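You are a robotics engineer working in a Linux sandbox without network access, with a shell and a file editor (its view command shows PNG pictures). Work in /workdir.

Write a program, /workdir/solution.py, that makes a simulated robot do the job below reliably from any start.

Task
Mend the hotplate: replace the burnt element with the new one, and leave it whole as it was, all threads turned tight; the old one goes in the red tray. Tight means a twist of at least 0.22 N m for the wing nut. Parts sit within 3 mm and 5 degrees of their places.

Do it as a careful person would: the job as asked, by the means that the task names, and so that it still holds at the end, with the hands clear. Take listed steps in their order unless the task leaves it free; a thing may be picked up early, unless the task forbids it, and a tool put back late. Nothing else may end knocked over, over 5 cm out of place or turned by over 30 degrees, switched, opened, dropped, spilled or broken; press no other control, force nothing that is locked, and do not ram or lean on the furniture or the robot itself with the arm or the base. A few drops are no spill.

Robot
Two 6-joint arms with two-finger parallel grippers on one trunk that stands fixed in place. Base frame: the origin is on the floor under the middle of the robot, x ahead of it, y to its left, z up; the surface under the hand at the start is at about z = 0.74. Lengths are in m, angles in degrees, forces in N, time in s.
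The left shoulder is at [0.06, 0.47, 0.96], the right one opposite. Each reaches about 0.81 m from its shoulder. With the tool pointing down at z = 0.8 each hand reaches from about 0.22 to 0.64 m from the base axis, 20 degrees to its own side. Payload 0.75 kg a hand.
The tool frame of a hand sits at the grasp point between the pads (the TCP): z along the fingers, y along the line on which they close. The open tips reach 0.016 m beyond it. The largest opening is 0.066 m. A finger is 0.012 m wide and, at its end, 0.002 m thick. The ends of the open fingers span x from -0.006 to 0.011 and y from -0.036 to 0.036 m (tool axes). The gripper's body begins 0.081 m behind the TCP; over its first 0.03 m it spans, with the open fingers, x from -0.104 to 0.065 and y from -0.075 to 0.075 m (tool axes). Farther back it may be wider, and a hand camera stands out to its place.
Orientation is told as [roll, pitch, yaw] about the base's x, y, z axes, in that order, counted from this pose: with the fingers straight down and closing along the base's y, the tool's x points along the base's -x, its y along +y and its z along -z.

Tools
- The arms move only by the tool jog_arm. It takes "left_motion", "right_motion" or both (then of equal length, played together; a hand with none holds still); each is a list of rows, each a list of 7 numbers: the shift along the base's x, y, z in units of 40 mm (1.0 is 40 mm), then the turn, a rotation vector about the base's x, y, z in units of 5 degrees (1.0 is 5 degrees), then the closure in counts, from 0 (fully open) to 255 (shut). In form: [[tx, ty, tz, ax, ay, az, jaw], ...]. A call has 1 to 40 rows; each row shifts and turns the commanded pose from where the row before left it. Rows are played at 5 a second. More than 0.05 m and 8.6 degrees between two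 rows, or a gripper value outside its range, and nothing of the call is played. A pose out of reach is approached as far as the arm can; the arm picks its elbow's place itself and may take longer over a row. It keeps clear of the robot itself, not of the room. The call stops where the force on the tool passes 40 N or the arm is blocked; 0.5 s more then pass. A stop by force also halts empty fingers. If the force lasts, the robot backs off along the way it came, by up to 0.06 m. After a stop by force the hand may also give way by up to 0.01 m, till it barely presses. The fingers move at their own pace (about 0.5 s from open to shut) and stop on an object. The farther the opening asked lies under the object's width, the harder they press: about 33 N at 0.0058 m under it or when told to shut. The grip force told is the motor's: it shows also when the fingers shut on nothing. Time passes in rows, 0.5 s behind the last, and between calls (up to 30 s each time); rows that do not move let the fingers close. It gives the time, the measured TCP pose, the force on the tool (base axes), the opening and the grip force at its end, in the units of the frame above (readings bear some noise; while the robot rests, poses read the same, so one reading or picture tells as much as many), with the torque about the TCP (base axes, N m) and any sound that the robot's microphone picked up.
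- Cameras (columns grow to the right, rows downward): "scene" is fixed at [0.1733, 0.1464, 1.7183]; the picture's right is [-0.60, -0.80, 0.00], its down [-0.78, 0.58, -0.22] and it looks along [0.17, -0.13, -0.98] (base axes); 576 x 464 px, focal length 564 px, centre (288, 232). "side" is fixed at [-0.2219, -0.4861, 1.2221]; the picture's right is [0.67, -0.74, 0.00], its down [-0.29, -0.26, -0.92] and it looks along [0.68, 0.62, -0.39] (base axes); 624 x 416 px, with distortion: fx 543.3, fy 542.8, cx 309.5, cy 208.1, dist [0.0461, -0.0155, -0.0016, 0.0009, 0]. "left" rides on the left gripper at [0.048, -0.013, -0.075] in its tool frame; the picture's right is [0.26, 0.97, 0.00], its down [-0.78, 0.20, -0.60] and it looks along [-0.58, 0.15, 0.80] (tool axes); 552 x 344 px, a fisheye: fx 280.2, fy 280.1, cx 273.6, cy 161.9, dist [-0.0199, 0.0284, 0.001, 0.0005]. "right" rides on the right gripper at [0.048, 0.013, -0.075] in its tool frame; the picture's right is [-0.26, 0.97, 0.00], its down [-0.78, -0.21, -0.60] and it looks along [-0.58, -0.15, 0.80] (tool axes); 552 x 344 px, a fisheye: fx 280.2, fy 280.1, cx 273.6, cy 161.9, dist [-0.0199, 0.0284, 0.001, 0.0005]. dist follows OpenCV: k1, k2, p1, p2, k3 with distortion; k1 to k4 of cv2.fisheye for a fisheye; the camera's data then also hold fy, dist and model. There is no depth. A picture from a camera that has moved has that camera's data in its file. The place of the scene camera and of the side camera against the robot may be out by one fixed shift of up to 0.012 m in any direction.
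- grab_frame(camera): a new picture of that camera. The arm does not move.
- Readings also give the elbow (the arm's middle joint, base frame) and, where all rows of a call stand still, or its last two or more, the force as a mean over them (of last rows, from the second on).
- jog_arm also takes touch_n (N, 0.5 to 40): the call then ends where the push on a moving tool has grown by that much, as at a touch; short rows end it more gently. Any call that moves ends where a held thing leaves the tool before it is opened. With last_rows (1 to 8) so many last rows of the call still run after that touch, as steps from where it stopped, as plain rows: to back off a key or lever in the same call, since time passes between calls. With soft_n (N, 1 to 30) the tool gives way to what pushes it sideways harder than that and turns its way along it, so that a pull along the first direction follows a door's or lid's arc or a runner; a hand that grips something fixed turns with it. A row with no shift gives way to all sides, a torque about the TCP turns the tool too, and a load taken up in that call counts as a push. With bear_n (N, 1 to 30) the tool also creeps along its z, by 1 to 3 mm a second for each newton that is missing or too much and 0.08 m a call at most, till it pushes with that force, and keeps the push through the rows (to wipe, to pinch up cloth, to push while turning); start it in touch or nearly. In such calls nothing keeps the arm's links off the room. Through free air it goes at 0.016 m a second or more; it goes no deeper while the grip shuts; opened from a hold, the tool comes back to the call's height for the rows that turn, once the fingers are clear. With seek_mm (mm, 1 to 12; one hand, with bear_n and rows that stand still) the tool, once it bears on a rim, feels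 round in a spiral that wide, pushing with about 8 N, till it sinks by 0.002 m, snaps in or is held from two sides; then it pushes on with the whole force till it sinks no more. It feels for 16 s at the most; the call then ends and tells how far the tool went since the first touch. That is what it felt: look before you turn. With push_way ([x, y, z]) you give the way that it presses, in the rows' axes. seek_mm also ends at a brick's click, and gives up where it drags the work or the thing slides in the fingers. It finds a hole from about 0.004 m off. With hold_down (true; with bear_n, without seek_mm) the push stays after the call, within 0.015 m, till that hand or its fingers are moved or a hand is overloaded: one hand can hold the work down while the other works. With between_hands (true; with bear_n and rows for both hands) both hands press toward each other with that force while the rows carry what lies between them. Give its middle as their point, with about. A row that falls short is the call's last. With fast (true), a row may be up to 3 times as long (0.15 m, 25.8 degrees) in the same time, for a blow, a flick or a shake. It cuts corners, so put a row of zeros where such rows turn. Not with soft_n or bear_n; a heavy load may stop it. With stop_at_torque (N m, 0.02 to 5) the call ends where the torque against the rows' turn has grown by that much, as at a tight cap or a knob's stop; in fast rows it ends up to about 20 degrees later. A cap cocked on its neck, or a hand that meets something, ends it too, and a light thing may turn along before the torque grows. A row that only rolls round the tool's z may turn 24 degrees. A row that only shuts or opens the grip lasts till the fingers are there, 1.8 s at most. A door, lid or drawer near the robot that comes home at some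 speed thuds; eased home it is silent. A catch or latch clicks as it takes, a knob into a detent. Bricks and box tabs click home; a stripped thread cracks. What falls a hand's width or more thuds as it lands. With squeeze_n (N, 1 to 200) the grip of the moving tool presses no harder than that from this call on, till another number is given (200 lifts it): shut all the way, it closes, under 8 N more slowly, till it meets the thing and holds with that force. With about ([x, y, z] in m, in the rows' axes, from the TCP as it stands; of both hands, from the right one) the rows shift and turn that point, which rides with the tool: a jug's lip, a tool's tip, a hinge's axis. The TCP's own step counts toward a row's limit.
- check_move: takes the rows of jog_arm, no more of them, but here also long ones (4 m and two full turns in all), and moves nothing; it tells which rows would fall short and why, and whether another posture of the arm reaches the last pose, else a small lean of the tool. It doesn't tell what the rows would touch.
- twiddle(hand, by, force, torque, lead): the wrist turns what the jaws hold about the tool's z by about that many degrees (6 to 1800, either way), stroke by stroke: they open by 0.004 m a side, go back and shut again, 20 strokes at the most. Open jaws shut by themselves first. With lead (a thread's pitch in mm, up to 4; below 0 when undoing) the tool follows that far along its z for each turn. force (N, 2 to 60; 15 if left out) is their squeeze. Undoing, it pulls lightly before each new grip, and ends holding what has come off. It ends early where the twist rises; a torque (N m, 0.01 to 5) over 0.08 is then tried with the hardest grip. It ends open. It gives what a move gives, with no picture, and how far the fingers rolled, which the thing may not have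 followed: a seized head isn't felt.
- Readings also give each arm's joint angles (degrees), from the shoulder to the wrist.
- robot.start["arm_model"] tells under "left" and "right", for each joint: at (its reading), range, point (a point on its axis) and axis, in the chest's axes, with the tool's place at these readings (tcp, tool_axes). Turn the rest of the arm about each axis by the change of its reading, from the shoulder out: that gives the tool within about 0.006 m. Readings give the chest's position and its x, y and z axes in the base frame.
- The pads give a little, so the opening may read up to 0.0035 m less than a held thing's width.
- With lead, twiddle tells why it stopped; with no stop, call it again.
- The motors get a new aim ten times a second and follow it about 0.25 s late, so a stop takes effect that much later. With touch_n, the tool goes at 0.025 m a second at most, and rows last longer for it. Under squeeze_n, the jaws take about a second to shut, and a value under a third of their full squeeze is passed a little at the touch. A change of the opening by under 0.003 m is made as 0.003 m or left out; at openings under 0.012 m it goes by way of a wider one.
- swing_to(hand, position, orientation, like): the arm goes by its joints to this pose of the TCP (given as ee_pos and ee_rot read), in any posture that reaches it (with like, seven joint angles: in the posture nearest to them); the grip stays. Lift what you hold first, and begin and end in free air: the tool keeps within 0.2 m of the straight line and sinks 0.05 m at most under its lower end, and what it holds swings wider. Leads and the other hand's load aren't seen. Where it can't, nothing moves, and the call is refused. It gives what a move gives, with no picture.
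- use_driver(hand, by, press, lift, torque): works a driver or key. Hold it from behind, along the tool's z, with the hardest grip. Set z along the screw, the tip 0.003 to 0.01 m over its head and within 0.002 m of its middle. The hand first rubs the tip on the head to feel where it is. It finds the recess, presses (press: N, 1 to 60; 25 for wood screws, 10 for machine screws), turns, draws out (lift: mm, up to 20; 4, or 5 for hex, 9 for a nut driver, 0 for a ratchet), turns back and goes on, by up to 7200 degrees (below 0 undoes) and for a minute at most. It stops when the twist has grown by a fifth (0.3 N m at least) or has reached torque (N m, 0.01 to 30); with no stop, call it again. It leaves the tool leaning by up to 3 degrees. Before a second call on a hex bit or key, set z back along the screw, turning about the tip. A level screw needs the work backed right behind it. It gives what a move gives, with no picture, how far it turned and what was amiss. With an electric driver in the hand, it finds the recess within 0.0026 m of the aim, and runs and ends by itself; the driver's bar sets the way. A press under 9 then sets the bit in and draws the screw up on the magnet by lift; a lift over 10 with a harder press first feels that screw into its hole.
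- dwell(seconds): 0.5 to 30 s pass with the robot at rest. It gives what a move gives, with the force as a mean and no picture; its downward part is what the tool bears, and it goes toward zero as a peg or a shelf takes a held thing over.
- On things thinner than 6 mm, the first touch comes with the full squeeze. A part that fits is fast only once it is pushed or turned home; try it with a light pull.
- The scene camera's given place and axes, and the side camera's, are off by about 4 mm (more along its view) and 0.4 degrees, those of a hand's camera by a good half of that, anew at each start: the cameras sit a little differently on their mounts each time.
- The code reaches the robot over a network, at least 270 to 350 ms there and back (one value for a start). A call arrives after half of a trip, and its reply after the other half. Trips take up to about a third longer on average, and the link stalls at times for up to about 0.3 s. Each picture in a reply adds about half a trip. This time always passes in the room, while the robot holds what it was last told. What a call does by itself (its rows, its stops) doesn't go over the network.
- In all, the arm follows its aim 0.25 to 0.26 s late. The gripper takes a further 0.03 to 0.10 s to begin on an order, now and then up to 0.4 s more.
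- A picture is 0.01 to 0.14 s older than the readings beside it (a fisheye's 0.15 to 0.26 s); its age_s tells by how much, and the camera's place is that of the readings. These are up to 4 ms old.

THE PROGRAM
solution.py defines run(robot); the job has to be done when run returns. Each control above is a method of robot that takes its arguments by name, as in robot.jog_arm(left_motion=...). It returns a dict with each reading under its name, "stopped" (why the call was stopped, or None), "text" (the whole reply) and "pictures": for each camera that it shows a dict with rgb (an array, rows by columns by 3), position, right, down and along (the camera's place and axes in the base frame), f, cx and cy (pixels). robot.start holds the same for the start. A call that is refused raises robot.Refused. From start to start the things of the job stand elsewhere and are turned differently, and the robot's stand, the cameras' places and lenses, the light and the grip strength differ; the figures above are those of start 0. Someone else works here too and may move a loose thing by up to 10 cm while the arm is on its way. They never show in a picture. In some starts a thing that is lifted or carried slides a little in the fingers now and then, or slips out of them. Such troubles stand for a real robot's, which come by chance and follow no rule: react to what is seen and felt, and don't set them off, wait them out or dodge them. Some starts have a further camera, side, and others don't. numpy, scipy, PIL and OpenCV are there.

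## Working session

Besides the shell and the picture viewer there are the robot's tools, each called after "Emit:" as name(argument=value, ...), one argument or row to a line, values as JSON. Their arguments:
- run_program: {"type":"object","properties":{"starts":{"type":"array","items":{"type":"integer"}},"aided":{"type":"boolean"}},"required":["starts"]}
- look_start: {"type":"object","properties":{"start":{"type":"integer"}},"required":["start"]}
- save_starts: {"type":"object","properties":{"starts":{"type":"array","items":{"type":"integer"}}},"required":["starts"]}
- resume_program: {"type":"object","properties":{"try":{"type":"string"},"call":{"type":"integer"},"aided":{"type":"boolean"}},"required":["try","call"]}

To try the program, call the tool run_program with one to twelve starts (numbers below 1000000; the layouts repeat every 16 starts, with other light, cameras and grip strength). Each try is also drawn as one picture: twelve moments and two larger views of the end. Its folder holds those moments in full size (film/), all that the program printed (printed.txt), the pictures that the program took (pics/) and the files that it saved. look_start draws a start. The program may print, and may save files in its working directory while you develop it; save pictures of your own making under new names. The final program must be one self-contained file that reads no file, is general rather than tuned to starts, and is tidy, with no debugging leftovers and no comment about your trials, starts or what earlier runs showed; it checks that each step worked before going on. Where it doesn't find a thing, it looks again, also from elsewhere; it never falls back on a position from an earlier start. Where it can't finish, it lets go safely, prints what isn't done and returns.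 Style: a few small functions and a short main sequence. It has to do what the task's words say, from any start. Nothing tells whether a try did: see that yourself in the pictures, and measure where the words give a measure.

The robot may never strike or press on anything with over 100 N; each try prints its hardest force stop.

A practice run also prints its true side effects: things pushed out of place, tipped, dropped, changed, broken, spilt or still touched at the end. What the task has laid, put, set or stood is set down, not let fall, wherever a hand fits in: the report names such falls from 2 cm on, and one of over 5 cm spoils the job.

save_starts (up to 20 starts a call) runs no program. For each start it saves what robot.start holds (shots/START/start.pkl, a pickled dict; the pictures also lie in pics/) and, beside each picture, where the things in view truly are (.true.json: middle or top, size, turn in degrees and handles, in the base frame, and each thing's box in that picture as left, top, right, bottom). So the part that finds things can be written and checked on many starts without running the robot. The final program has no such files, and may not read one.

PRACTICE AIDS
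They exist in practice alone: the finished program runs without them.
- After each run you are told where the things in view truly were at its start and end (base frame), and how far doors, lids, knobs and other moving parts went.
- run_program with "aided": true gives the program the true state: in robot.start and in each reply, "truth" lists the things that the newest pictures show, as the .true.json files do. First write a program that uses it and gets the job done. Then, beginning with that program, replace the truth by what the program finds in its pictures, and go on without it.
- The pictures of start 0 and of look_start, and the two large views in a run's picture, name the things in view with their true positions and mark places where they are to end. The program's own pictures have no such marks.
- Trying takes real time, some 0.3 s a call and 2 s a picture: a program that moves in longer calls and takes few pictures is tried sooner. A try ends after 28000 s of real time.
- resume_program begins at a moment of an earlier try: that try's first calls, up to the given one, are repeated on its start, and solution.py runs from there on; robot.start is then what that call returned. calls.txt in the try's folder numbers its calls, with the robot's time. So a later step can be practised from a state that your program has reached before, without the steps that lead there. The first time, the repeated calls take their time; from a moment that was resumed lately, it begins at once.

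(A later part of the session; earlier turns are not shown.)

```bash
cd /workdir && cut -c1-230 runs/012_start0/printed.txt | head -230
```

```text
== checkpoint 0 at call 0
== take_off left wing nut  real 0s cpu 1s
[4.2 #2] left go miss -0.6 0.0 -5.6 0.2 0.5 -0.1 (456.2 310.6 1046.5 | lean -0.0 -0.2 yaw -0.1) F 0.3 0.4 -5.5 M -0.16 -0.21 -0.03 w 65.9 q6 21.8 
[8.2 #4] right go miss 0.8 1.3 -10.2 -1.0 0.5 -0.0 (285.2 -43.8 1101.8 | lean -0.3 -0.3 yaw 0.1) F -7.4 -12.7 -8.4 M 0.24 -0.04 0.02 w 65.9 q6 62.0 
[12.4 #6] left go miss 0.5 0.6 0.5 0.0 -0.2 -0.2 (269.5 450.8 941.5 | lean 0.2 0.0 yaw 0.2) F 8.7 -2.3 1.5 M -0.02 0.33 0.03 w 65.9 q6 5.4 
[17.9 #8] right go miss -0.7 -0.0 0.2 -0.3 -0.0 -0.1 (270.7 -451.0 941.8 | lean 0.0 -0.3 yaw 0.1) F 7.3 2.2 1.7 M 0.01 0.29 -0.05 w 65.9 q6 4.6 
     #9 find hotplate True 0.62/608/n8 d - at (390.4 190.3 752.1 | lean 0.0 -0.0 yaw 0.6) on None TRUE [([0.37, 0.18, 0.783], -90.0, 0)]
     #9 find tray True 0.65/546/n8 d - at (-24.7 -367.4 0.0 | lean -0.0 0.0 yaw -0.5) on None TRUE [([0.37, -0.187, 0.767], -90.0, 0)]
     #9 find board True 0.71/336/n1 d - at (1.8 -3.9 0.0 | lean 0.0 0.1 yaw -0.8) on None TRUE [([0.35, 0.18, 0.754], -90.0, 0)]
     #9 find new element True 0.95/792/n1 d - at (12.6 -215.5 -13.7 | lean -0.3 -0.2 yaw 9.2) on None TRUE [([0.373, -0.037, 0.774], -80.0, 0)]
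[27.0 #11] left go miss 0.7 -2.3 -0.9 -0.2 0.1 -0.4 (-38.5 35.0 200.9 | lean -0.1 -0.2 yaw -40.5) F -7.4 6.7 -2.3 M -0.15 -0.22 -0.01 w 65.9 q6 0.2 
     calibrated left True -4.0 1.2 -3.2 -0.0 -0.1 -0.2
     #12 loc left hotplate 0.87/465/n3 d 1.0 4.5 -2.3 2.3 -4.4 -4.5
     #12 loc left hotplate 0.94/436/n1 d 0.5 0.1 0.3 -0.0 -0.0 -0.0
[30.9 #13] left go miss 0.9 0.2 1.6 -0.1 -0.3 -0.2 (-42.7 95.3 190.4 | lean 0.3 -0.1 yaw -33.0) F 9.2 -5.9 0.4 M 0.17 0.23 -0.05 w 65.9 q6 1.5 
     #14 loc left hotplate 0.95/459/n1 d -0.2 0.1 0.8 0.0 -0.1 0.1
     #14 find left wing nut True 0.98/132/n1 d -0.0 0.0 -0.6 0.0 -0.0 0.2 at (0.0 68.0 42.4 | lean 0.0 0.0 yaw 0.2) on hotplate TRUE [([0.39, 0.248, 0.806], -90.0, 0), ([0.39, 0.112, 0.806], -90.0, 0)]
[35.5 #16] left go miss 0.8 -0.0 -1.4 -0.0 0.0 0.3 (-0.9 68.1 99.3 | lean -0.1 -0.0 yaw -33.6) F -7.1 4.4 1.6 M 0.05 0.27 0.01 w 51.8 q6 0.9 
     #17 loc left hotplate 0.96/242/n1 d -0.4 1.3 -0.4 0.1 -0.1 0.1
     #17 find left wing nut True 0.96/134/n1 d 0.0 -0.0 1.2 -0.0 0.0 -0.5 at (0.0 68.0 43.6 | lean 0.0 0.0 yaw -0.3) on hotplate TRUE [([0.39, 0.248, 0.806], -90.0, 0), ([0.39, 0.112, 0.806], -90.0, 0)]
[38.3 #18] left go miss 0.3 -0.4 -1.1 0.0 0.2 -0.2 (-0.3 68.4 65.3 | lean -0.2 0.0 yaw -33.1) F -1.1 0.9 3.0 M 0.00 0.07 -0.05 w 51.8 q6 1.3 
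     #19 loc left hotplate 0.90/189/n1 d 0.3 0.2 -0.2 0.1 0.1 0.1
     #19 find left wing nut True 0.90/123/n1 d -0.0 0.0 -0.1 0.0 -0.0 0.1 at (0.0 68.0 43.6 | lean 0.0 0.0 yaw -0.2) on hotplate TRUE [([0.39, 0.248, 0.806], -90.0, 0), ([0.39, 0.112, 0.806], -90.0, 0)]
[41.7 #21] settled 1 miss 0.0 -0.4 -0.7 -0.2 -0.2 -0.4 (-0.0 68.4 64.8 | lean 0.2 -0.2 yaw -89.8) F -8.2 4.5 0.8 M -0.13 -0.25 0.06 w 51.8 q6 -55.5 
[43.7 #22] gripped (-0.7 68.2 64.6 | lean 0.3 -0.2 yaw -90.0) F -3.2 3.0 6.8 M 0.04 0.04 0.10 w 14.7 q6 -55.7 
     #25 loc left hotplate 0.85/186/n1 d 0.1 -0.0 -0.1 0.0 0.0 0.0
     #25 find left wing nut True 0.89/127/n1 d 0.0 -0.0 0.1 -0.0 0.0 -23.2 at (0.0 68.0 44.2 | lean 0.0 0.0 yaw 123.5) on hotplate TRUE [([0.39, 0.248, 0.807], 33.0, 0), ([0.39, 0.112, 0.806], -90.0, 0)]
[51.6 #26] settled 0 miss -0.0 0.4 0.2 -0.2 -0.2 -0.7 (0.0 67.6 64.6 | lean 0.2 -0.2 yaw -145.7) F -1.7 1.2 2.3 M 0.09 0.28 0.03 w 51.8 q6 -111.4 
[53.6 #27] gripped (0.1 68.3 64.4 | lean 0.1 -0.3 yaw -146.4) F -1.8 1.4 5.8 M 0.05 0.10 0.00 w 14.7 q6 -112.0 
     #30 loc left hotplate 0.90/192/n1 d -0.5 0.1 0.0 0.0 0.1 0.0
     #30 find left wing nut True 0.88/126/n1 d -0.0 0.0 -0.0 -0.0 0.0 -2.1 at (-0.0 68.0 44.9 | lean 0.0 0.0 yaw -35.4) on hotplate TRUE [([0.39, 0.248, 0.808], -126.0, 0), ([0.39, 0.112, 0.806], -90.0, 0)]
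[63.4 #32] settled 1 miss -0.2 -0.1 1.3 -0.2 -0.0 0.1 (0.2 68.1 64.0 | lean 0.0 -0.2 yaw -125.5) F 8.2 -5.0 -3.3 M 0.12 0.26 0.09 w 51.8 q6 -91.1 
[65.4 #33] gripped (-0.6 68.5 63.7 | lean 0.1 -0.0 yaw -125.7) F 8.6 -6.1 -0.1 M 0.23 0.26 -0.03 w 14.7 q6 -91.6 
     #36 loc left hotplate 0.85/190/n1 d 0.2 -0.0 0.3 0.0 -0.1 -0.1
     #36 find left wing nut True 0.89/125/n1 d -0.0 0.0 -0.3 -0.0 0.0 -0.7 at (0.0 68.0 45.2 | lean 0.0 0.0 yaw 146.0) on hotplate TRUE [([0.39, 0.248, 0.808], 56.0, 0), ([0.39, 0.112, 0.806], -90.0, 0)]
[76.5 #39] settled 2 miss -0.0 0.2 -0.2 -0.1 0.3 0.3 (-0.0 67.8 66.0 | lean -0.3 -0.0 yaw -124.3) F -1.4 1.5 -2.1 M 0.05 0.07 -0.06 w 51.8 q6 -89.8 
[78.5 #40] gripped (-1.0 67.8 66.0 | lean -0.1 -0.1 yaw -124.2) F -4.5 1.8 0.0 M -0.08 -0.16 -0.03 w 14.7 q6 -89.8 
     #43 loc left hotplate 0.91/188/n1 d 0.1 -0.3 -0.1 0.0 -0.0 0.0
     #43 find left wing nut True 0.91/128/n1 d 0.0 -0.0 0.3 -0.0 0.0 -1.0 at (0.0 68.0 46.1 | lean 0.0 0.0 yaw -34.3) on hotplate TRUE [([0.39, 0.248, 0.809], -125.0, 0), ([0.39, 0.112, 0.806], -90.0, 0)]
[92.3 #48] settled 4 miss 0.3 -0.2 0.3 0.2 0.2 -0.0 (-0.3 68.2 66.4 | lean -0.3 0.2 yaw -124.3) F -2.4 0.4 -3.3 M 0.03 -0.08 -0.03 w 51.8 q6 -90.3 
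[94.5 #49] gripped (-0.5 68.2 66.6 | lean -0.1 0.2 yaw -124.4) F -3.5 2.5 0.0 M 0.03 -0.09 0.03 w 14.7 q6 -90.4 
     #52 loc left hotplate 0.89/193/n1 d -0.3 0.3 0.3 0.1 0.1 0.1
     #52 find left wing nut True 0.90/129/n1 d -0.0 0.0 -0.1 -0.0 0.0 -0.8 at (0.0 68.0 46.7 | lean 0.0 0.0 yaw 146.0) on hotplate TRUE [([0.39, 0.248, 0.809], 56.0, 0), ([0.39, 0.112, 0.806], -90.0, 0)]
[104.5 #54] settled 1 miss -0.7 0.1 -0.5 0.4 0.4 -0.2 (0.7 67.9 67.7 | lean -0.4 0.4 yaw -123.8) F 2.1 -1.2 2.9 M 0.18 0.22 -0.04 w 51.8 q6 -90.0 
[106.5 #55] gripped (-0.5 68.9 67.3 | lean -0.2 0.2 yaw -123.6) F -1.1 2.0 5.7 M -0.05 -0.10 0.01 w 14.7 q6 -89.8 
     #58 loc left hotplate 0.92/196/n1 d 0.1 -0.1 -0.4 -0.1 0.0 0.0
     #58 find left wing nut True 0.88/130/n1 d -0.0 0.0 -0.1 -0.0 0.0 -2.6 at (0.0 68.0 47.3 | lean 0.0 0.0 yaw -35.9) on hotplate TRUE [([0.39, 0.248, 0.81], -126.0, 0), ([0.39, 0.112, 0.806], -90.0, 0)]
[116.1 #60] settled 1 miss 0.2 -0.7 -0.7 -0.1 -0.0 -0.0 (-0.2 68.7 68.5 | lean 0.0 -0.1 yaw -125.8) F -7.1 5.3 0.3 M -0.19 -0.19 0.05 w 51.8 q6 -91.7 
[118.3 #61] gripped (-0.2 68.7 68.5 | lean 0.0 -0.1 yaw -126.0) F -4.9 4.5 2.2 M -0.11 -0.20 0.04 w 14.7 q6 -91.9 
     #64 loc left hotplate 0.91/195/n1 d 0.1 0.1 0.1 -0.0 -0.0 -0.1
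     #64 find left wing nut True 0.93/128/n1 d 0.0 -0.0 0.1 -0.0 0.0 -2.9 at (0.0 68.0 48.0 | lean 0.0 0.0 yaw 143.9) on hotplate TRUE [([0.39, 0.248, 0.811], 54.0, 0), ([0.39, 0.112, 0.806], -90.0, 0)]
[126.6 #65] settled 0 miss -0.5 0.3 -0.7 0.0 0.0 -0.2 (0.5 67.7 69.1 | lean -0.0 0.0 yaw -125.9) F -2.0 1.1 1.8 M 0.01 0.12 0.03 w 51.8 q6 -91.7 
[128.8 #66] gripped (-0.6 68.1 68.7 | lean 0.1 -0.1 yaw -126.5) F -3.5 2.1 4.9 M 0.05 0.01 0.02 w 14.7 q6 -92.4 
     #69 loc left hotplate 0.90/195/n1 d -0.1 -0.0 -0.1 -0.1 -0.0 0.0
     #69 find left wing nut True 0.90/128/n1 d 0.0 -0.0 0.0 -0.0 0.0 -2.5 at (0.0 68.0 48.6 | lean 0.0 0.0 yaw -35.7) on hotplate TRUE [([0.39, 0.248, 0.811], -126.0, 0), ([0.39, 0.112, 0.806], -90.0, 0)]
[137.0 #70] settled 0 miss 0.0 0.3 0.4 0.0 -0.0 -0.1 (-0.0 67.7 68.8 | lean -0.0 0.0 yaw -125.6) F -3.5 1.1 1.0 M 0.04 0.13 0.03 w 51.8 q6 -91.4 
[139.0 #71] gripped (-0.5 68.0 68.8 | lean 0.1 -0.0 yaw -126.0) F -2.3 1.2 4.5 M 0.04 0.02 -0.01 w 14.7 q6 -91.8 
     #74 loc left hotplate 0.89/196/n1 d -0.2 0.2 -0.1 0.1 0.0 0.1
     #74 find left wing nut True 0.91/128/n1 d -0.0 0.0 -0.1 -0.0 0.0 -1.7 at (0.0 68.0 49.2 | lean 0.0 0.0 yaw 145.0) on hotplate TRUE [([0.39, 0.248, 0.812], 55.0, 0), ([0.39, 0.112, 0.806], -90.0, 0)]
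[147.3 #75] settled 0 miss 0.0 0.1 0.5 -0.1 -0.0 -0.1 (-0.0 67.9 69.1 | lean 0.0 -0.1 yaw -124.9) F -5.0 2.9 0.0 M -0.07 -0.23 0.06 w 51.8 q6 -90.7 
[149.3 #76] gripped (-0.6 68.2 69.1 | lean 0.2 -0.2 yaw -125.2) F -6.3 4.4 0.8 M -0.18 -0.32 0.04 w 14.7 q6 -91.0 
     #79 loc left hotplate 0.89/192/n1 d -0.1 -0.1 -0.0 0.1 0.0 0.0
     #79 find left wing nut True 0.91/130/n1 d 0.0 -0.0 0.2 -0.0 0.0 -2.2 at (0.0 68.0 50.0 | lean 0.0 0.0 yaw -35.5) on hotplate TRUE [([0.39, 0.248, 0.813], -125.0, 0), ([0.39, 0.112, 0.806], -90.0, 0)]
[157.5 #80] settled 0 miss 0.2 0.6 1.1 -0.1 -0.1 -0.3 (-0.2 67.4 69.4 | lean 0.1 -0.1 yaw -125.2) F -3.2 1.8 0.3 M -0.02 -0.03 0.08 w 51.8 q6 -91.0 
[159.5 #81] gripped (-1.0 68.0 69.5 | lean 0.3 -0.2 yaw -125.7) F -3.1 1.4 1.8 M -0.04 -0.17 0.03 w 14.7 q6 -91.6 
     #84 loc left hotplate 0.88/192/n1 d 0.0 0.0 0.2 0.0 0.0 0.0
     #84 find left wing nut True 0.89/128/n1 d -0.0 0.0 -0.0 -0.0 0.0 -1.7 at (0.0 68.0 50.6 | lean 0.0 0.0 yaw 145.0) on hotplate TRUE [([0.39, 0.248, 0.813], 55.0, 0), ([0.39, 0.112, 0.806], -90.0, 0)]
[167.8 #85] settled 0 miss -0.3 0.3 1.2 -0.2 -0.1 -0.2 (0.3 67.7 69.9 | lean 0.1 -0.1 yaw -124.8) F -1.6 0.9 -0.4 M -0.08 -0.11 0.05 w 51.8 q6 -90.8 
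[169.8 #86] gripped (-0.7 68.3 69.8 | lean 0.3 -0.3 yaw -125.1) F -3.0 2.6 3.0 M 0.03 -0.15 -0.03 w 14.7 q6 -91.1 
     #89 loc left hotplate 0.89/193/n1 d -0.1 0.0 0.1 -0.0 -0.0 -0.0
     #89 find left wing nut True 0.88/128/n1 d 0.0 -0.0 0.6 -0.0 0.0 -1.2 at (0.0 68.0 51.3 | lean 0.0 0.0 yaw -34.5) on hotplate TRUE [([0.39, 0.248, 0.814], -125.0, 0), ([0.39, 0.112, 0.806], -90.0, 0)]
[178.0 #90] settled 0 miss 0.4 -0.1 1.4 -0.2 -0.2 -0.4 (-0.4 68.1 70.3 | lean 0.2 -0.2 yaw -124.1) F -6.1 3.6 -0.6 M -0.17 -0.22 0.07 w 51.8 q6 -90.0 
[180.2 #91] gripped (-0.6 68.2 70.4 | lean 0.3 -0.3 yaw -124.7) F -2.2 1.4 -0.6 M -0.08 -0.25 0.05 w 14.7 q6 -90.6 
     #94 loc left hotplate 0.90/194/n1 d -0.3 -0.2 0.1 -0.0 -0.1 0.2
     #94 find left wing nut True 0.86/128/n1 d 0.0 -0.0 0.7 -0.0 0.0 -0.7 at (0.0 68.0 51.4 | lean 0.0 0.0 yaw 146.0) on hotplate TRUE [([0.391, 0.248, 0.814], 56.0, 0), ([0.39, 0.112, 0.806], -90.0, 0)]
[191.1 #97] settled 2 miss 0.2 0.3 1.0 -0.1 -0.1 -0.2 (-0.2 67.7 70.9 | lean 0.1 -0.1 yaw -123.8) F 5.5 -4.1 -0.2 M 0.19 0.21 -0.03 w 51.8 q6 -89.9 
[193.1 #98] gripped (-1.0 68.3 71.1 | lean 0.3 -0.2 yaw -123.7) F 0.3 -0.4 1.0 M -0.10 -0.27 0.04 w 14.7 q6 -89.9 
  plan left wing nut left w37 bother 0.0 from (-0.0 68.0 72.7 | lean -0.0 0.0 yaw -33.3) to (-6.2 146.3 21.8 | lean 0.0 0.1 yaw -0.8) last True 0.2s
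[202.9 #102] left go miss 0.1 -0.8 2.4 0.1 -0.0 -0.0 (-0.1 68.8 110.3 | lean 0.0 0.1 yaw -33.2) F -0.6 -0.5 -6.1 M -0.18 -0.22 0.03 w 54.7 q6 0.3 
     #103 loc left hotplate 0.96/236/n1 d 0.0 -0.3 0.1 -0.1 -0.0 -0.2
     #103 find left wing nut True 0.98/131/n1 d 0.0 -0.0 0.1 -0.0 0.0 -2.0 at (0.0 68.0 50.8 | lean 0.0 0.0 yaw -35.3) on hotplate TRUE [([0.391, 0.248, 0.814], -125.0, 0), ([0.39, 0.112, 0.806], -90.0, 0)]
[206.0 #104] left go miss -0.7 1.2 -2.0 0.6 0.4 0.2 (0.7 66.8 80.8 | lean -0.4 0.6 yaw -35.4) F 0.2 -1.0 4.1 M 0.17 0.25 -0.03 w 54.7 q6 -1.8 
     #105 loc left hotplate 0.92/212/n1 d 0.1 0.1 -0.1 -0.0 -0.0 0.0
     #105 find left wing nut True 0.91/129/n1 d 0.0 -0.0 0.2 0.0 -0.0 0.1 at (-0.0 68.0 51.1 | lean 0.0 0.0 yaw -35.2) on hotplate TRUE [([0.391, 0.248, 0.814], -125.0, 0), ([0.39, 0.112, 0.806], -90.0, 0)]
[208.0 #106] settled 1 miss 0.1 0.5 -1.0 0.3 -0.1 0.1 (-0.1 67.5 74.1 | lean 0.1 0.3 yaw -35.3) F -5.6 2.5 3.3 M 0.18 0.24 -0.04 w 54.7 q6 -1.8 
[210.0 #107] gripped (-0.0 66.6 74.1 | lean 0.1 0.5 yaw -35.3) F -6.4 3.4 3.9 M 0.14 0.02 0.00 w 36.8 q6 -1.9 
[221.9 #115] forced 8 left -3.4 (2.3 65.5 89.5 | lean -0.3 1.3 yaw -35.4) F 0.4 -0.3 -5.0 M 0.00 0.05 0.01 w 36.8 q6 -2.5 
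[223.5 #116] left go miss 0.0 0.4 2.6 0.0 -0.1 -0.2 (2.2 65.1 101.9 | lean -0.2 1.4 yaw -35.2) F -0.8 0.5 -5.5 M -0.05 -0.26 0.01 w 36.8 q6 -2.5 
     #117 loc left hotplate 0.94/238/n1 d 0.3 0.3 0.1 -0.1 0.1 -0.2
     #117 held left wing nut True 0.84/128/n1 off 1.0 0.2 1.3 0.5 1.7 0.8 at (1.9 65.8 78.8 | lean 1.5 0.9 yaw -36.2) TRUE [([0.393, 0.246, 0.842], -125.0, 1), ([0.39, 0.112, 0.806], -90.0, 0)]
[226.5 #118] left go miss -0.7 1.1 2.1 0.4 0.0 0.1 (-4.8 144.9 99.4 | lean -1.7 -0.0 yaw -0.2) F 9.1 -5.4 -3.3 M 0.01 0.26 -0.01 w 36.8 q6 25.2 
[228.9 #119] left go miss -1.8 1.2 -1.1 0.5 0.6 0.1 (-3.7 144.8 48.2 | lean -2.3 0.1 yaw -0.1) F 0.8 -0.5 3.5 M 0.15 0.26 -0.04 w 36.8 q6 25.5 
     #120 loc left hotplate 0.72/59/n1 d 0.0 0.0 0.0 -0.0 0.0 0.0
     #120 held left wing nut True 0.85/128/n1 off 1.0 0.1 1.3 0.3 1.6 0.3 at (-4.4 145.1 24.7 | lean -0.6 0.4 yaw -0.4) TRUE [([0.387, 0.325, 0.788], -90.0, 2), ([0.39, 0.112, 0.806], -90.0, 0)]
[231.2 #121] left go miss -2.1 0.6 -0.5 0.3 0.4 -0.2 (-3.4 145.5 30.6 | lean -2.0 0.1 yaw -0.3) F 1.3 -1.3 4.3 M 0.13 0.28 -0.04 w 36.8 q6 25.1 
     #122 loc left hotplate 0.78/34/n2 d 0.0 0.0 0.0 0.0 0.0 -0.0
     #122 held left wing nut True 0.80/128/n1 off 1.0 0.2 1.3 0.2 2.0 0.1 at (-4.1 145.7 7.3 | lean 0.0 0.4 yaw -0.4) TRUE [([0.387, 0.326, 0.771], -90.0, 2), ([0.39, 0.112, 0.806], -90.0, 0)]
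[236.0 #125] settled 3 miss -1.3 0.6 -0.4 0.5 -0.0 -0.4 (-4.3 145.4 28.6 | lean -2.0 0.3 yaw -0.3) F 1.6 0.4 0.4 M 0.11 0.18 -0.03 w 36.8 q6 24.7 
[240.5 #128] forced 3 left 4.9 (-2.6 146.0 23.1 | lean -2.5 0.4 yaw -0.5) F -0.5 2.4 10.9 M 0.06 0.37 0.01 w 36.8 q6 24.8 
[246.5 #131] left go miss 0.7 0.2 4.1 0.2 -0.1 -0.0 (-2.0 145.7 53.9 | lean -2.7 0.9 yaw -0.6) F 1.1 -1.3 -7.6 M -0.06 -0.30 0.01 w 54.7 q6 23.8 
     #132 loc left hotplate 0.41/69/n2 d 0.0 0.0 0.0 -0.0 -0.0 0.0
     #132 find left wing nut True 0.95/131/n1 d 2.6 -0.1 0.1 -0.3 0.7 0.7 at (-3.6 146.1 -0.1 | lean 0.7 0.3 yaw -0.0) on None TRUE [([0.388, 0.327, 0.763], -90.0, 0), ([0.39, 0.112, 0.806], -90.0, 0)]
== checkpoint 1 at call 132
== take_off right wing nut  real 281s cpu 11s
[252.2 #134] left go miss -0.4 -0.4 1.1 0.4 -0.3 -0.1 (-33.6 -31.0 190.9 | lean 0.2 0.4 yaw -46.9) F -7.8 8.2 -2.0 M -0.20 -0.16 0.05 w 65.9 q6 0.4 
     #135 loc left hotplate 0.97/420/n1 d -0.3 -0.6 -0.9 -0.1 0.2 -0.4
     #135 find right wing nut True 0.92/132/n1 d -0.0 0.0 -0.5 -0.0 0.0 -0.0 at (0.0 -68.0 42.5 | lean 0.0 0.0 yaw -0.0) on hotplate TRUE [([0.388, 0.327, 0.763], -90.0, 0), ([0.39, 0.112, 0.806], -90.0, 0)]
[256.9 #137] left go miss -0.7 -0.7 1.8 0.3 -0.2 0.0 (0.7 -67.3 103.0 | lean 0.2 0.3 yaw -47.0) F -8.0 7.5 1.1 M 0.13 0.20 0.00 w 51.8 q6 0.9 
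[258.4 #138] left go miss -1.6 0.2 0.7 0.3 -0.1 -0.0 (1.6 -68.2 97.2 | lean 0.1 0.3 yaw -47.0) F 2.7 -2.0 4.8 M 0.20 0.22 -0.01 w 51.8 q6 0.9 
     #139 loc left hotplate 0.88/237/n1 d 0.4 -0.1 -0.5 0.1 -0.2 0.1
     #139 find right wing nut True 0.93/135/n1 d 0.0 -0.0 0.9 0.0 -0.0 0.1 at (0.0 -68.0 43.3 | lean 0.0 0.0 yaw 0.1) on hotplate TRUE [([0.388, 0.327, 0.763], -90.0, 0), ([0.39, 0.112, 0.806], -90.0, 0)]
[261.1 #140] left go miss -1.3 -0.6 0.6 0.3 0.1 0.1 (1.3 -67.4 63.2 | lean -0.1 0.3 yaw -47.0) F 1.0 -1.8 4.8 M 0.23 0.14 -0.02 w 51.8 q6 0.7 
     #141 loc left hotplate 0.87/199/n1 d 0.0 -0.2 0.0 -0.1 0.1 0.0
     #141 find right wing nut True 0.86/124/n1 d -0.0 0.0 -0.1 0.0 -0.0 0.1 at (0.0 -68.0 43.3 | lean 0.0 0.0 yaw 0.2) on hotplate TRUE [([0.388, 0.327, 0.763], -90.0, 0), ([0.39, 0.112, 0.806], -90.0, 0)]
[265.6 #144] settled 2 miss 0.3 -0.2 1.7 0.5 -0.3 -0.7 (-0.3 -67.8 62.0 | lean 0.3 0.6 yaw -89.2) F 4.8 -4.7 -3.5 M 0.04 -0.06 0.03 w 51.8 q6 -41.7 
< truncated lines 116-118 >
....0, 0), ([0.39, 0.112, 0.807], 20.0, 0)]
[278.6 #151] settled 2 miss 0.2 -0.1 0.6 0.0 -0.2 0.1 (-0.2 -67.9 63.7 | lean 0.2 0.0 yaw -160.0) F 3.5 -1.6 2.9 M 0.17 0.25 -0.01 w 51.8 q6 -112.0 
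[280.6 #152] gripped (-0.2 -68.4 63.4 | lean 0.1 0.1 yaw -160.1) F 2.1 -2.2 4.7 M 0.06 0.11 -0.03 w 14.7 q6 -112.0 
     #155 loc left hotplate 0.87/205/n1 d 0.0 -0.1 0.1 -0.0 0.1 -0.0
     #155 find right wing nut True 0.91/124/n1 d -0.0 0.0 -0.0 -0.0 0.0 -1.3 at (0.0 -68.0 44.4 | lean 0.0 0.0 yaw -48.2) on hotplate TRUE [([0.388, 0.327, 0.763], -90.0, 0), ([0.39, 0.112, 0.808], -138.0, 0)]
[291.9 #158] settled 2 miss 0.1 -0.4 0.7 0.4 -0.6 -0.4 (-0.1 -67.6 64.2 | lean 0.6 0.4 yaw -137.8) F 6.2 -5.8 0.0 M 0.20 0.13 -0.03 w 51.8 q6 -90.2 
[294.0 #159] gripped (0.1 -67.6 64.1 | lean 0.6 0.5 yaw -137.8) F 4.7 -5.9 0.3 M 0.17 0.27 0.02 w 14.7 q6 -90.3 
     #162 loc left hotplate 0.88/202/n1 d 0.0 0.1 -0.0 -0.0 -0.0 0.0
     #162 find right wing nut True 0.92/126/n1 d -0.0 0.0 -0.0 -0.0 0.0 -1.6 at (0.0 -68.0 45.0 | lean 0.0 0.0 yaw 131.5) on hotplate TRUE [([0.388, 0.327, 0.763], -90.0, 0), ([0.39, 0.112, 0.808], 41.0, 0)]
[303.5 #164] settled 1 miss -0.3 -0.3 -0.4 0.2 -0.1 0.1 (0.3 -67.7 65.9 | lean 0.1 0.2 yaw -138.7) F -7.4 7.1 0.7 M -0.19 -0.16 0.06 w 51.8 q6 -90.6 
[305.7 #165] gripped (0.3 -67.7 66.0 | lean 0.1 0.0 yaw -138.7) F -8.4 10.1 1.4 M -0.31 -0.16 0.03 w 14.7 q6 -90.5 
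     #168 loc left hotplate 0.88/198/n1 d -0.1 0.2 -0.0 0.0 0.0 0.0
     #168 find right wing nut True 0.92/130/n1 d -0.0 0.0 -0.1 -0.0 0.0 -3.4 at (0.0 -68.0 45.6 | lean 0.0 0.0 yaw -50.4) on hotplate TRUE [([0.388, 0.327, 0.763], -90.0, 0), ([0.39, 0.112, 0.809], -140.0, 0)]
[318.3 #172] settled 3 miss 0.1 0.2 0.6 0.3 -0.2 -0.3 (-0.1 -68.2 65.5 | lean 0.1 0.3 yaw -140.1) F 2.8 -3.4 -0.4 M 0.08 -0.01 -0.01 w 51.8 q6 -92.2 
[320.3 #173] gripped (-0.4 -68.0 65.4 | lean 0.3 0.3 yaw -140.0) F 0.1 -0.8 -0.6 M 0.02 -0.12 -0.07 w 14.7 q6 -92.2 
     #176 loc left hotplate 0.91/205/n1 d -0.2 -0.2 -0.1 -0.0 0.0 -0.1
     #176 find right wing nut True 0.93/128/n1 d 0.0 -0.0 0.1 -0.0 0.0 -0.8 at (0.0 -68.0 46.4 | lean 0.0 0.0 yaw 132.2) on hotplate TRUE [([0.388, 0.327, 0.763], -90.0, 0), ([0.39, 0.112, 0.809], 42.0, 0)]
[329.8 #178] settled 1 miss -0.3 -0.5 -0.3 0.3 -0.0 -0.2 (0.3 -67.5 67.1 | lean -0.0 0.3 yaw -137.6) F -6.5 6.3 0.8 M -0.15 -0.10 0.07 w 51.8 q6 -89.6 
[331.8 #179] gripped (0.4 -67.5 67.1 | lean -0.0 0.3 yaw -137.7) F -5.3 5.0 3.4 M -0.11 -0.01 0.01 w 14.7 q6 -89.7 
     #182 loc left hotplate 0.91/200/n1 d 0.1 0.1 0.0 0.1 -0.1 0.1
     #182 find right wing nut True 0.90/130/n1 d -0.0 0.0 -0.1 -0.0 0.0 -1.7 at (0.0 -68.0 46.9 | lean 0.0 0.0 yaw -48.6) on hotplate TRUE [([0.388, 0.327, 0.763], -90.0, 0), ([0.39, 0.112, 0.81], -139.0, 0)]
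[341.4 #184] settled 1 miss 0.5 0.4 -0.6 -0.1 -0.0 -0.6 (-0.5 -68.4 68.0 | lean 0.0 -0.1 yaw -138.0) F 5.1 -5.0 0.7 M 0.21 0.18 -0.08 w 51.8 q6 -89.8 
[343.6 #185] gripped (-0.6 -68.3 67.8 | lean 0.0 -0.2 yaw -137.8) F -0.8 0.7 0.5 M -0.16 -0.01 0.06 w 14.7 q6 -89.5 
     #188 loc left hotplate 0.92/212/n1 d -0.0 0.1 0.1 -0.0 0.0 -0.0
     #188 find right wing nut True 0.91/128/n1 d -0.0 0.0 -0.1 -0.0 0.0 -1.7 at (0.0 -68.0 47.5 | lean 0.0 0.0 yaw 131.3) on hotplate TRUE [([0.388, 0.327, 0.763], -90.0, 0), ([0.39, 0.112, 0.811], 42.0, 0)]
[353.1 #190] settled 1 miss 0.6 -0.0 -0.8 -0.3 -0.1 -0.4 (-0.6 -68.0 68.7 | lean 0.1 -0.3 yaw -138.3) F -9.5 9.0 0.1 M -0.19 -0.15 0.08 w 51.8 q6 -89.9 
[355.1 #191] gripped (-0.5 -68.2 68.8 | lean 0.2 -0.2 yaw -138.4) F -1.7 2.1 5.0 M 0.13 -0.04 -0.02 w 14.7 q6 -90.2 
     #194 loc left hotplate 0.88/200/n1 d -0.3 -0.2 0.1 -0.0 -0.0 0.0
     #194 find right wing nut True 0.92/128/n1 d 0.0 -0.0 0.1 -0.0 0.0 -2.2 at (0.0 -68.0 48.2 | lean 0.0 0.0 yaw -49.2) on hotplate TRUE [([0.388, 0.327, 0.763], -90.0, 0), ([0.39, 0.112, 0.811], -139.0, 0)]
[363.2 #195] settled 0 miss 0.6 0.5 0.3 -0.1 -0.2 -0.7 (-0.6 -68.5 68.4 | lean 0.2 -0.1 yaw -138.5) F -4.9 5.9 0.5 M -0.08 -0.13 -0.01 w 51.8 q6 -90.3 
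[365.2 #196] gripped (-0.6 -68.2 68.4 | lean 0.2 -0.2 yaw -139.0) F -3.1 3.9 2.1 M -0.24 -0.13 0.07 w 15.0 q6 -90.8 
     #199 loc left hotplate 0.86/200/n1 d 0.1 0.1 -0.2 0.0 -0.0 0.0
     #199 find right wing nut True 0.91/130/n1 d -0.0 0.0 -0.1 -0.0 0.0 -2.7 at (0.0 -68.0 48.7 | lean 0.0 0.0 yaw 130.3) on hotplate TRUE [([0.388, 0.327, 0.763], -90.0, 0), ([0.39, 0.112, 0.812], 40.0, 0)]
[374.8 #201] settled 1 miss -0.3 -0.5 1.5 -0.1 -0.2 -0.5 (0.3 -67.5 67.8 | lean 0.2 -0.1 yaw -139.2) F 7.7 -7.9 -3.5 M 0.09 0.05 -0.06 w 51.8 q6 -91.2 
[377.0 #202] gripped (0.2 -67.4 68.0 | lean 0.2 -0.1 yaw -139.2) F 6.3 -7.1 -3.3 M 0.11 0.08 -0.08 w 14.7 q6 -91.2 
     #205 loc left hotplate 0.91/208/n1 d 0.1 -0.1 0.1 0.0 0.0 -0.0
     #205 find right wing nut True 0.91/128/n1 d -0.0 0.0 -0.1 -0.0 0.0 -1.0 at (0.0 -68.0 49.3 | lean 0.0 0.0 yaw -48.0) on hotplate TRUE [([0.388, 0.327, 0.763], -90.0, 0), ([0.39, 0.112, 0.813], -138.0, 0)]
[388.0 #208] settled 2 miss -0.5 -0.1 0.2 -0.1 -0.1 -0.1 (0.5 -67.9 69.5 | lean 0.1 -0.0 yaw -137.9) F -7.8 7.9 1.8 M -0.07 -0.05 0.00 w 51.8 q6 -89.8 
[390.0 #209] gripped (0.3 -67.9 69.5 | lean 0.1 -0.1 yaw -137.9) F -7.2 7.4 4.1 M -0.11 -0.26 0.01 w 14.7 q6 -89.8 
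     #212 loc left hotplate 0.88/195/n1 d -0.3 -0.0 0.0 -0.0 0.0 -0.0
     #212 find right wing nut True 0.85/133/n2 d -0.0 0.0 -0.0 -0.0 0.0 -22.2 at (0.0 -68.0 49.9 | lean 0.0 0.0 yaw 110.9) on hotplate TRUE [([0.388, 0.327, 0.763], -90.0, 0), ([0.391, 0.112, 0.813], 21.0, 0)]
[404.0 #217] settled 4 miss 0.0 -0.5 0.3 -0.1 -0.0 -0.1 (-0.0 -67.5 70.1 | lean 0.0 -0.1 yaw -159.1) F 2.3 -1.1 -1.6 M 0.21 0.14 -0.04 w 51.8 q6 -110.9 
[406.0 #218] gripped (0.1 -68.1 70.3 | lean -0.1 -0.1 yaw -159.1) F -3.6 4.2 -1.8 M -0.29 -0.14 0.06 w 14.7 q6 -110.7 
     #221 loc left hotplate 0.87/200/n1 d 0.3 0.2 0.2 0.1 -0.1 0.1
     #221 find right wing nut True 0.88/130/n1 d -0.0 0.0 -0.0 -0.0 0.0 -2.2 at (0.0 -68.0 50.6 | lean 0.0 0.0 yaw -49.2) on hotplate TRUE [([0.388, 0.327, 0.763], -90.0, 0), ([0.39, 0.112, 0.814], -139.0, 0)]
[415.8 #223] settled 1 miss 0.1 0.3 -0.1 0.0 0.1 -0.5 (-0.1 -68.2 71.2 | lean -0.1 0.0 yaw -138.6) F 7.0 -7.3 -1.0 M 0.23 0.15 -0.05 w 51.8 q6 -90.5 
[417.8 #224] gripped (-0.2 -67.8 71.1 | lean -0.2 -0.2 yaw -138.5) F 6.6 -6.8 0.6 M 0.09 0.21 -0.02 w 14.7 q6 -90.2 
     #227 loc left hotplate 0.91/207/n1 d -0.3 -0.1 0.0 -0.0 0.0 -0.1
     #227 find right wing nut True 0.91/128/n1 d 0.0 -0.0 0.0 -0.0 0.0 -0.4 at (0.0 -68.0 50.7 | lean 0.0 0.0 yaw 132.6) on hotplate TRUE [([0.388, 0.327, 0.763], -90.0, 0), ([0.391, 0.112, 0.814], 43.0, 0)]
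[433.0 #233] settled 5 miss -0.6 -0.2 -0.2 -0.1 0.2 -0.1 (0.6 -67.8 71.4 | lean -0.2 -0.1 yaw -137.2) F 3.0 -3.4 -0.8 M -0.23 -0.10 0.00 w 51.8 q6 -88.9 
[435.2 #234] gripped (0.1 -67.5 71.1 | lean -0.3 -0.2 yaw -137.8) F 7.5 -7.7 3.2 M 0.31 0.13 -0.07 w 14.7 q6 -89.4 
     #237 loc left hotplate 0.90/212/n1 d 0.2 -0.0 -0.1 -0.0 0.1 0.0
     #237 find right wing nut True 0.89/128/n1 d -0.0 0.0 -0.1 -0.0 0.0 -0.8 at (-0.0 -68.0 50.6 | lean 0.0 0.0 yaw -47.8) on hotplate TRUE [([0.388, 0.327, 0.763], -90.0, 0), ([0.39, 0.112, 0.814], -138.0, 0)]
[446.2 #240] settled 2 miss 0.1 0.6 -0.1 0.1 0.3 -0.0 (-0.1 -68.6 71.2 | lean -0.3 0.1 yaw -137.7) F -0.5 -0.9 -2.9 M 0.05 -0.01 0.04 w 51.8 q6 -89.4 
[448.2 #241] gripped (-0.2 -68.2 71.9 | lean -0.3 0.1 yaw -137.8) F -0.3 0.0 -0.1 M -0.04 -0.09 0.02 w 14.7 q6 -89.5 
  plan right wing nut left w37 bother 0.0 from (0.0 -68.0 72.7 | lean -0.0 0.0 yaw -47.0) to (-167.2 68.4 21.9 | lean 0.0 0.1 yaw -30.8) last True 0.2s
[457.9 #245] left go miss 0.9 -0.6 3.3 -0.3 0.3 0.0 (-0.9 -67.3 109.4 | lean -0.3 -0.3 yaw -47.0) F -0.9 0.7 -5.6 M -0.14 -0.24 0.01 w 54.7 q6 1.5 
     #246 loc left hotplate 0.92/237/n1 d -0.4 0.2 0.2 0.1 -0.1 -0.1
     #246 find right wing nut True 0.92/131/n1 d -0.0 0.0 -0.2 -0.0 0.0 -0.4 at (0.0 -68.0 50.5 | lean 0.0 0.0 yaw 132.6) on hotplate TRUE [([0.388, 0.327, 0.763], -90.0, 0), ([0.391, 0.112, 0.814], 43.0, 0)]
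[461.0 #247] left go miss 0.2 0.5 -1.3 0.3 0.5 0.2 (-0.2 -68.5 79.9 | lean -0.5 0.3 yaw -47.6) F 0.6 -1.9 3.1 M 0.24 0.17 -0.07 w 54.7 q6 0.8 
     #248 loc left hotplate 0.88/202/n1 d 0.1 -0.2 0.0 -0.0 -0.0 0.1
     #248 find right wing nut True 0.92/129/n1 d 0.0 -0.0 0.1 -0.0 0.0 -0.1 at (0.0 -68.0 50.6 | lean 0.0 0.0 yaw 132.4) on hotplate TRUE [([0.388, 0.327, 0.763], -90.0, 0), ([0.391, 0.112, 0.814], 43.0, 0)]
[464.4 #250] settled 2 miss 0.0 0.2 0.8 -0.2 0.0 -0.1 (-0.0 -68.2 71.8 | lean -0.0 -0.2 yaw -47.4) F -8.3 7.8 2.4 M 0.03 0.12 0.04 w 54.7 q6 0.8 
[466.4 #251] gripped (-0.3 -69.7 71.8 | lean -0.1 -0.1 yaw -47.6) F -8.8 6.7 2.3 M -0.17 -0.15 0.07 w 36.8 q6 0.7 
[478.8 #259] forced 8 left -4.5 (1.6 -72.0 88.3 | lean -0.6 0.3 yaw -47.7) F -0.8 -0.8 -6.3 M -0.21 -0.12 0.04 w 36.8 q6 0.7 
[480.4 #260] left go miss 0.1 -0.4 3.5 -0.0 0.0 -0.0 (1.5 -71.6 99.7 | lean -0.6 0.2 yaw -47.7) F -0.5 0.0 -6.3 M -0.28 -0.15 0.06 w 36.8 q6 0.7 
     #261 loc left hotplate 0.82/211/n1 d -0.1 0.3 -0.5 0.1 -0.1 0.2
     #261 held right wing nut True 0.80/128/n1 off 0.7 0.1 -0.6 0.7 1.1 0.3 at (2.0 -70.3 78.2 | lean 0.5 -0.2 yaw 132.2) TRUE [([0.388, 0.327, 0.763], -90.0, 0), ([0.393, 0.109, 0.842], 43.0, 1)]
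[483.9 #262] left go miss -2.4 1.1 2.0 -0.1 0.2 0.4 (-164.5 66.8 97.4 | lean -1.5 -0.1 yaw -30.8) F 6.0 -5.5 -3.6 M 0.18 0.25 0.02 w 36.8 q6 24.4 
[486.2 #263] left go miss -0.8 2.0 -1.0 0.6 0.4 0.4 (-166.1 65.9 46.4 | lean -1.7 0.6 yaw -30.9) F 1.0 -1.8 5.6 M 0.21 0.19 0.00 w 36.8 q6 24.6 
     #264 loc left hotplate 0.92/229/n1 d -1.3 0.1 0.6 0.1 0.1 0.3
     #264 held right wing nut True 0.67/128/n12 off 0.5 0.3 -0.4 1.1 2.3 0.7 at (-167.1 67.2 25.3 | lean 1.1 0.2 yaw 148.8) TRUE [([0.388, 0.327, 0.763], -90.0, 0), ([0.225, 0.246, 0.789], 60.0, 1)]
[489.2 #265] left go miss -2.2 1.4 -0.9 0.6 0.2 0.2 (-165.1 66.6 29.4 | lean -2.8 0.9 yaw -30.2) F 2.1 -2.0 4.2 M 0.20 0.21 0.05 w 36.8 q6 26.9 
     #266 loc left hotplate 0.81/179/n1 d -0.4 0.4 -0.1 0.1 0.1 0.0
     #266 held right wing nut True 0.66/130/n12 off 0.5 0.3 -0.3 1.3 1.7 1.3 at (-165.0 67.5 7.9 | lean -0.7 1.0 yaw 148.5) TRUE [([0.388, 0.327, 0.763], -90.0, 0), ([0.227, 0.247, 0.771], 60.0, 3)]
[491.6 #267] settled 1 miss -1.2 0.8 -0.9 0.7 0.5 1.0 (-166.1 67.0 27.5 | lean -2.6 0.5 yaw -30.4) F -3.8 6.1 3.3 M 0.08 0.14 0.05 w 36.8 q6 26.9 
[496.0 #270] forced 3 left 4.6 (-165.5 67.2 21.2 | lean -2.5 0.2 yaw -29.9) F -3.1 6.4 16.0 M 0.26 0.27 0.02 w 36.8 q6 27.8 
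[501.6 #273] left go miss -0.1 -0.3 3.0 -0.2 0.1 0.5 (-164.8 66.9 53.4 | lean -2.7 0.1 yaw -30.5) F 0.2 -0.5 -8.2 M -0.17 -0.19 -0.01 w 54.7 q6 26.6 
     #274 loc left hotplate 0.80/473/n1 d 0.8 -0.4 -0.1 0.0 -0.0 -0.0
     #274 find right wing nut True 0.88/131/n1 d 2.5 -0.7 0.1 -0.2 0.8 0.6 at (-164.8 67.6 0.0 | lean 0.8 0.3 yaw 149.8) on None TRUE [([0.388, 0.327, 0.763], -90.0, 0), ([0.228, 0.247, 0.763], 60.0, 0)]
== checkpoint 2 at call 274
== take_off cover  real 536s cpu 16s
  plan cover left w27 bother 0.0 from (-0.0 0.0 69.0 | lean -0.0 0.0 yaw 0.0) to (-44.6 266.8 30.7 | lean 0.0 0.1 yaw -0.8) last True 0.1s
[507.0 #276] left go miss -1.1 -0.2 -0.0 0.1 0.3 0.2 (-33.6 32.7 186.2 | lean -0.3 0.1 yaw -40.7) F -8.6 5.7 -1.6 M -0.11 -0.25 0.05 w 65.9 q6 0.3 
     #277 loc left hotplate 0.94/211/n1 d 0.2 -0.8 0.9 -0.2 -0.1 -0.3
     #277 find cover True 0.96/271/n1 d -0.0 -0.1 -0.4 0.2 -0.0 0.7 at (-0.0 -0.1 -0.4 | lean -0.0 -0.2 yaw 0.7) on hotplate TRUE [([0.391, 0.18, 0.808], -90.0, 0)]
  plan cover left w27 bother 0.0 from (-0.1 -0.3 68.6 | lean -0.0 -0.2 yaw 0.7) to (-44.6 266.8 30.7 | lean 0.0 0.1 yaw -0.8) last True 0.1s
[512.4 #279] left go miss -1.2 -0.5 0.5 -0.0 0.5 0.1 (1.1 0.0 108.1 | lean -0.5 -0.2 yaw 0.6) F -6.9 5.6 2.2 M 0.18 0.21 -0.08 w 44.8 q6 42.7 
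     #280 loc left hotplate 0.88/78/n1 d 1.0 0.9 -0.3 0.0 -0.0 -0.1
     #280 find cover True 0.85/200/n1 d -0.0 0.0 -0.0 -0.4 -0.1 -0.4 at (-0.1 -0.0 -0.4 | lean -0.1 0.1 yaw 0.3) on hotplate TRUE [([0.391, 0.18, 0.808], -90.0, 0)]
[515.1 #281] left go miss -2.2 0.5 -1.0 -0.1 0.7 0.1 (2.0 -0.4 75.6 | lean -0.8 0.1 yaw 0.2) F 1.7 -1.1 4.3 M 0.16 0.20 -0.03 w 44.8 q6 42.4 
     #282 loc left hotplate 0.91/68/n1 d 0.6 -0.2 0.2 -0.0 -0.1 -0.1
     #282 find cover True 0.79/199/n1 d 0.5 0.1 0.0 0.1 -0.4 -0.3 at (0.4 0.0 -0.4 | lean -0.5 0.1 yaw -0.0) on hotplate TRUE [([0.391, 0.18, 0.808], -90.0, 0)]
[519.9 #285] settled 3 miss -0.3 0.2 0.1 -0.6 -0.2 0.5 (0.2 -0.1 68.5 | lean -0.3 -0.5 yaw -0.5) F 4.1 -2.6 1.1 M 0.08 0.15 0.02 w 44.8 q6 42.0 
[521.9 #286] gripped (-0.2 -0.1 68.4 | lean -0.3 -0.5 yaw -0.6) F 1.8 -0.2 1.9 M -0.14 0.13 0.08 w 27.2 q6 41.9 
[542.8 #300] forced 14 left -0.4 (0.7 -1.1 89.7 | lean -0.3 -0.8 yaw -0.6) F -0.2 0.6 -9.3 M -0.21 -0.13 0.10 w 27.2 q6 42.2 
[544.2 #301] left go miss 2.0 -1.7 9.8 -0.7 -0.8 0.0 (-1.3 0.6 95.0 | lean 0.5 -1.5 yaw -0.6) F 0.0 -0.5 -9.1 M -0.24 -0.16 0.12 w 27.2 q6 42.3 
     #302 held cover True 0.80/217/n1 off -0.0 0.0 -0.4 0.5 -0.1 -0.5 at (-1.5 1.9 26.6 | lean 0.3 -1.0 yaw -0.1) TRUE [([0.389, 0.181, 0.835], -90.0, 1)]
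[548.0 #303] left go miss 1.9 1.8 5.7 -0.2 -0.9 0.6 (-46.5 264.9 104.2 | lean 1.0 -0.7 yaw -1.9) F 10.2 -1.1 -5.2 M 0.05 0.29 -0.02 w 27.2 q6 4.8 
[550.4 #304] left go miss 0.4 -0.7 1.9 -0.0 -0.0 0.1 (-45.0 267.4 52.5 | lean 0.2 -0.5 yaw -1.4) F 2.4 1.0 0.9 M -0.08 0.32 -0.01 w 27.2 q6 4.9 
     #305 held cover True 0.80/217/n1 off -0.1 0.0 -0.2 0.5 -0.1 -0.5 at (-45.1 267.4 -16.2 | lean 0.1 -0.0 yaw -0.8) TRUE [([0.347, 0.448, 0.793], -91.0, 0)]
[552.7 #306] left go miss 0.7 -0.0 1.8 0.0 -0.1 0.3 (-45.4 266.8 35.7 | lean 0.2 -0.4 yaw -1.6) F 1.1 -0.2 1.8 M 0.04 0.29 -0.03 w 27.2 q6 4.6 
     #307 held cover True 0.82/217/n1 off -0.1 0.1 -0.4 0.5 -0.2 -0.5 at (-45.5 266.7 -33.0 | lean 0.0 0.1 yaw -1.1) TRUE [([0.347, 0.447, 0.776], -91.0, 0)]
[552.7 #307] settled 0 miss 0.8 -0.0 -0.3 0.1 -0.0 0.3 (-45.5 266.7 35.6 | lean 0.2 -0.4 yaw -1.5) F 1.1 -0.2 1.8 M 0.04 0.29 -0.03 w 27.2 q6 4.6 
[556.4 #309] forced 2 left 3.6 (-44.1 266.0 29.0 | lean -0.2 -0.3 yaw -1.6) F -2.9 1.9 12.2 M -0.22 0.31 0.04 w 27.2 q6 4.5 
[561.8 #312] left go miss 2.2 -0.5 3.8 -0.1 -0.4 0.0 (-45.4 266.8 60.3 | lean -0.0 -0.3 yaw -2.1) F -0.6 0.3 -8.5 M 0.00 -0.27 0.06 w 45.4 q6 3.8 
     #313 find cover True 0.92/237/n1 d 0.7 0.2 -1.7 -0.1 0.2 -0.3 at (-43.9 266.9 -39.9 | lean 0.2 0.1 yaw -1.0) on None TRUE [([0.349, 0.447, 0.769], -91.0, 0)]
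== checkpoint 3 at call 313
== discard burnt element  real 592s cpu 17s
  plan burnt element left w37 bother 0.0 from (-102.5 0.0 50.0 | lean -0.0 0.0 yaw 0.0) to (-181.9 -239.0 32.4 | lean 2.4 4.2 yaw 59.2) last False 0.3s
[567.9 #315] left go miss 0.2 -0.7 -1.1 0.0 0.5 0.3 (-79.2 34.9 176.8 | lean -0.5 0.0 yaw -45.3) F -7.0 7.3 -1.6 M -0.13 -0.24 0.03 w 65.9 q6 0.8 
     #316 loc left hotplate 0.92/324/n1 d -1.1 -0.2 -0.2 -0.1 0.3 0.1
     #316 find burnt element True 0.81/103/n1 d 0.1 0.3 -0.5 -0.2 0.2 0.3 at (0.2 0.3 -0.5 | lean 0.2 0.2 yaw 0.3) on hotplate TRUE [([0.36, 0.18, 0.788], -90.0, 0)]
```

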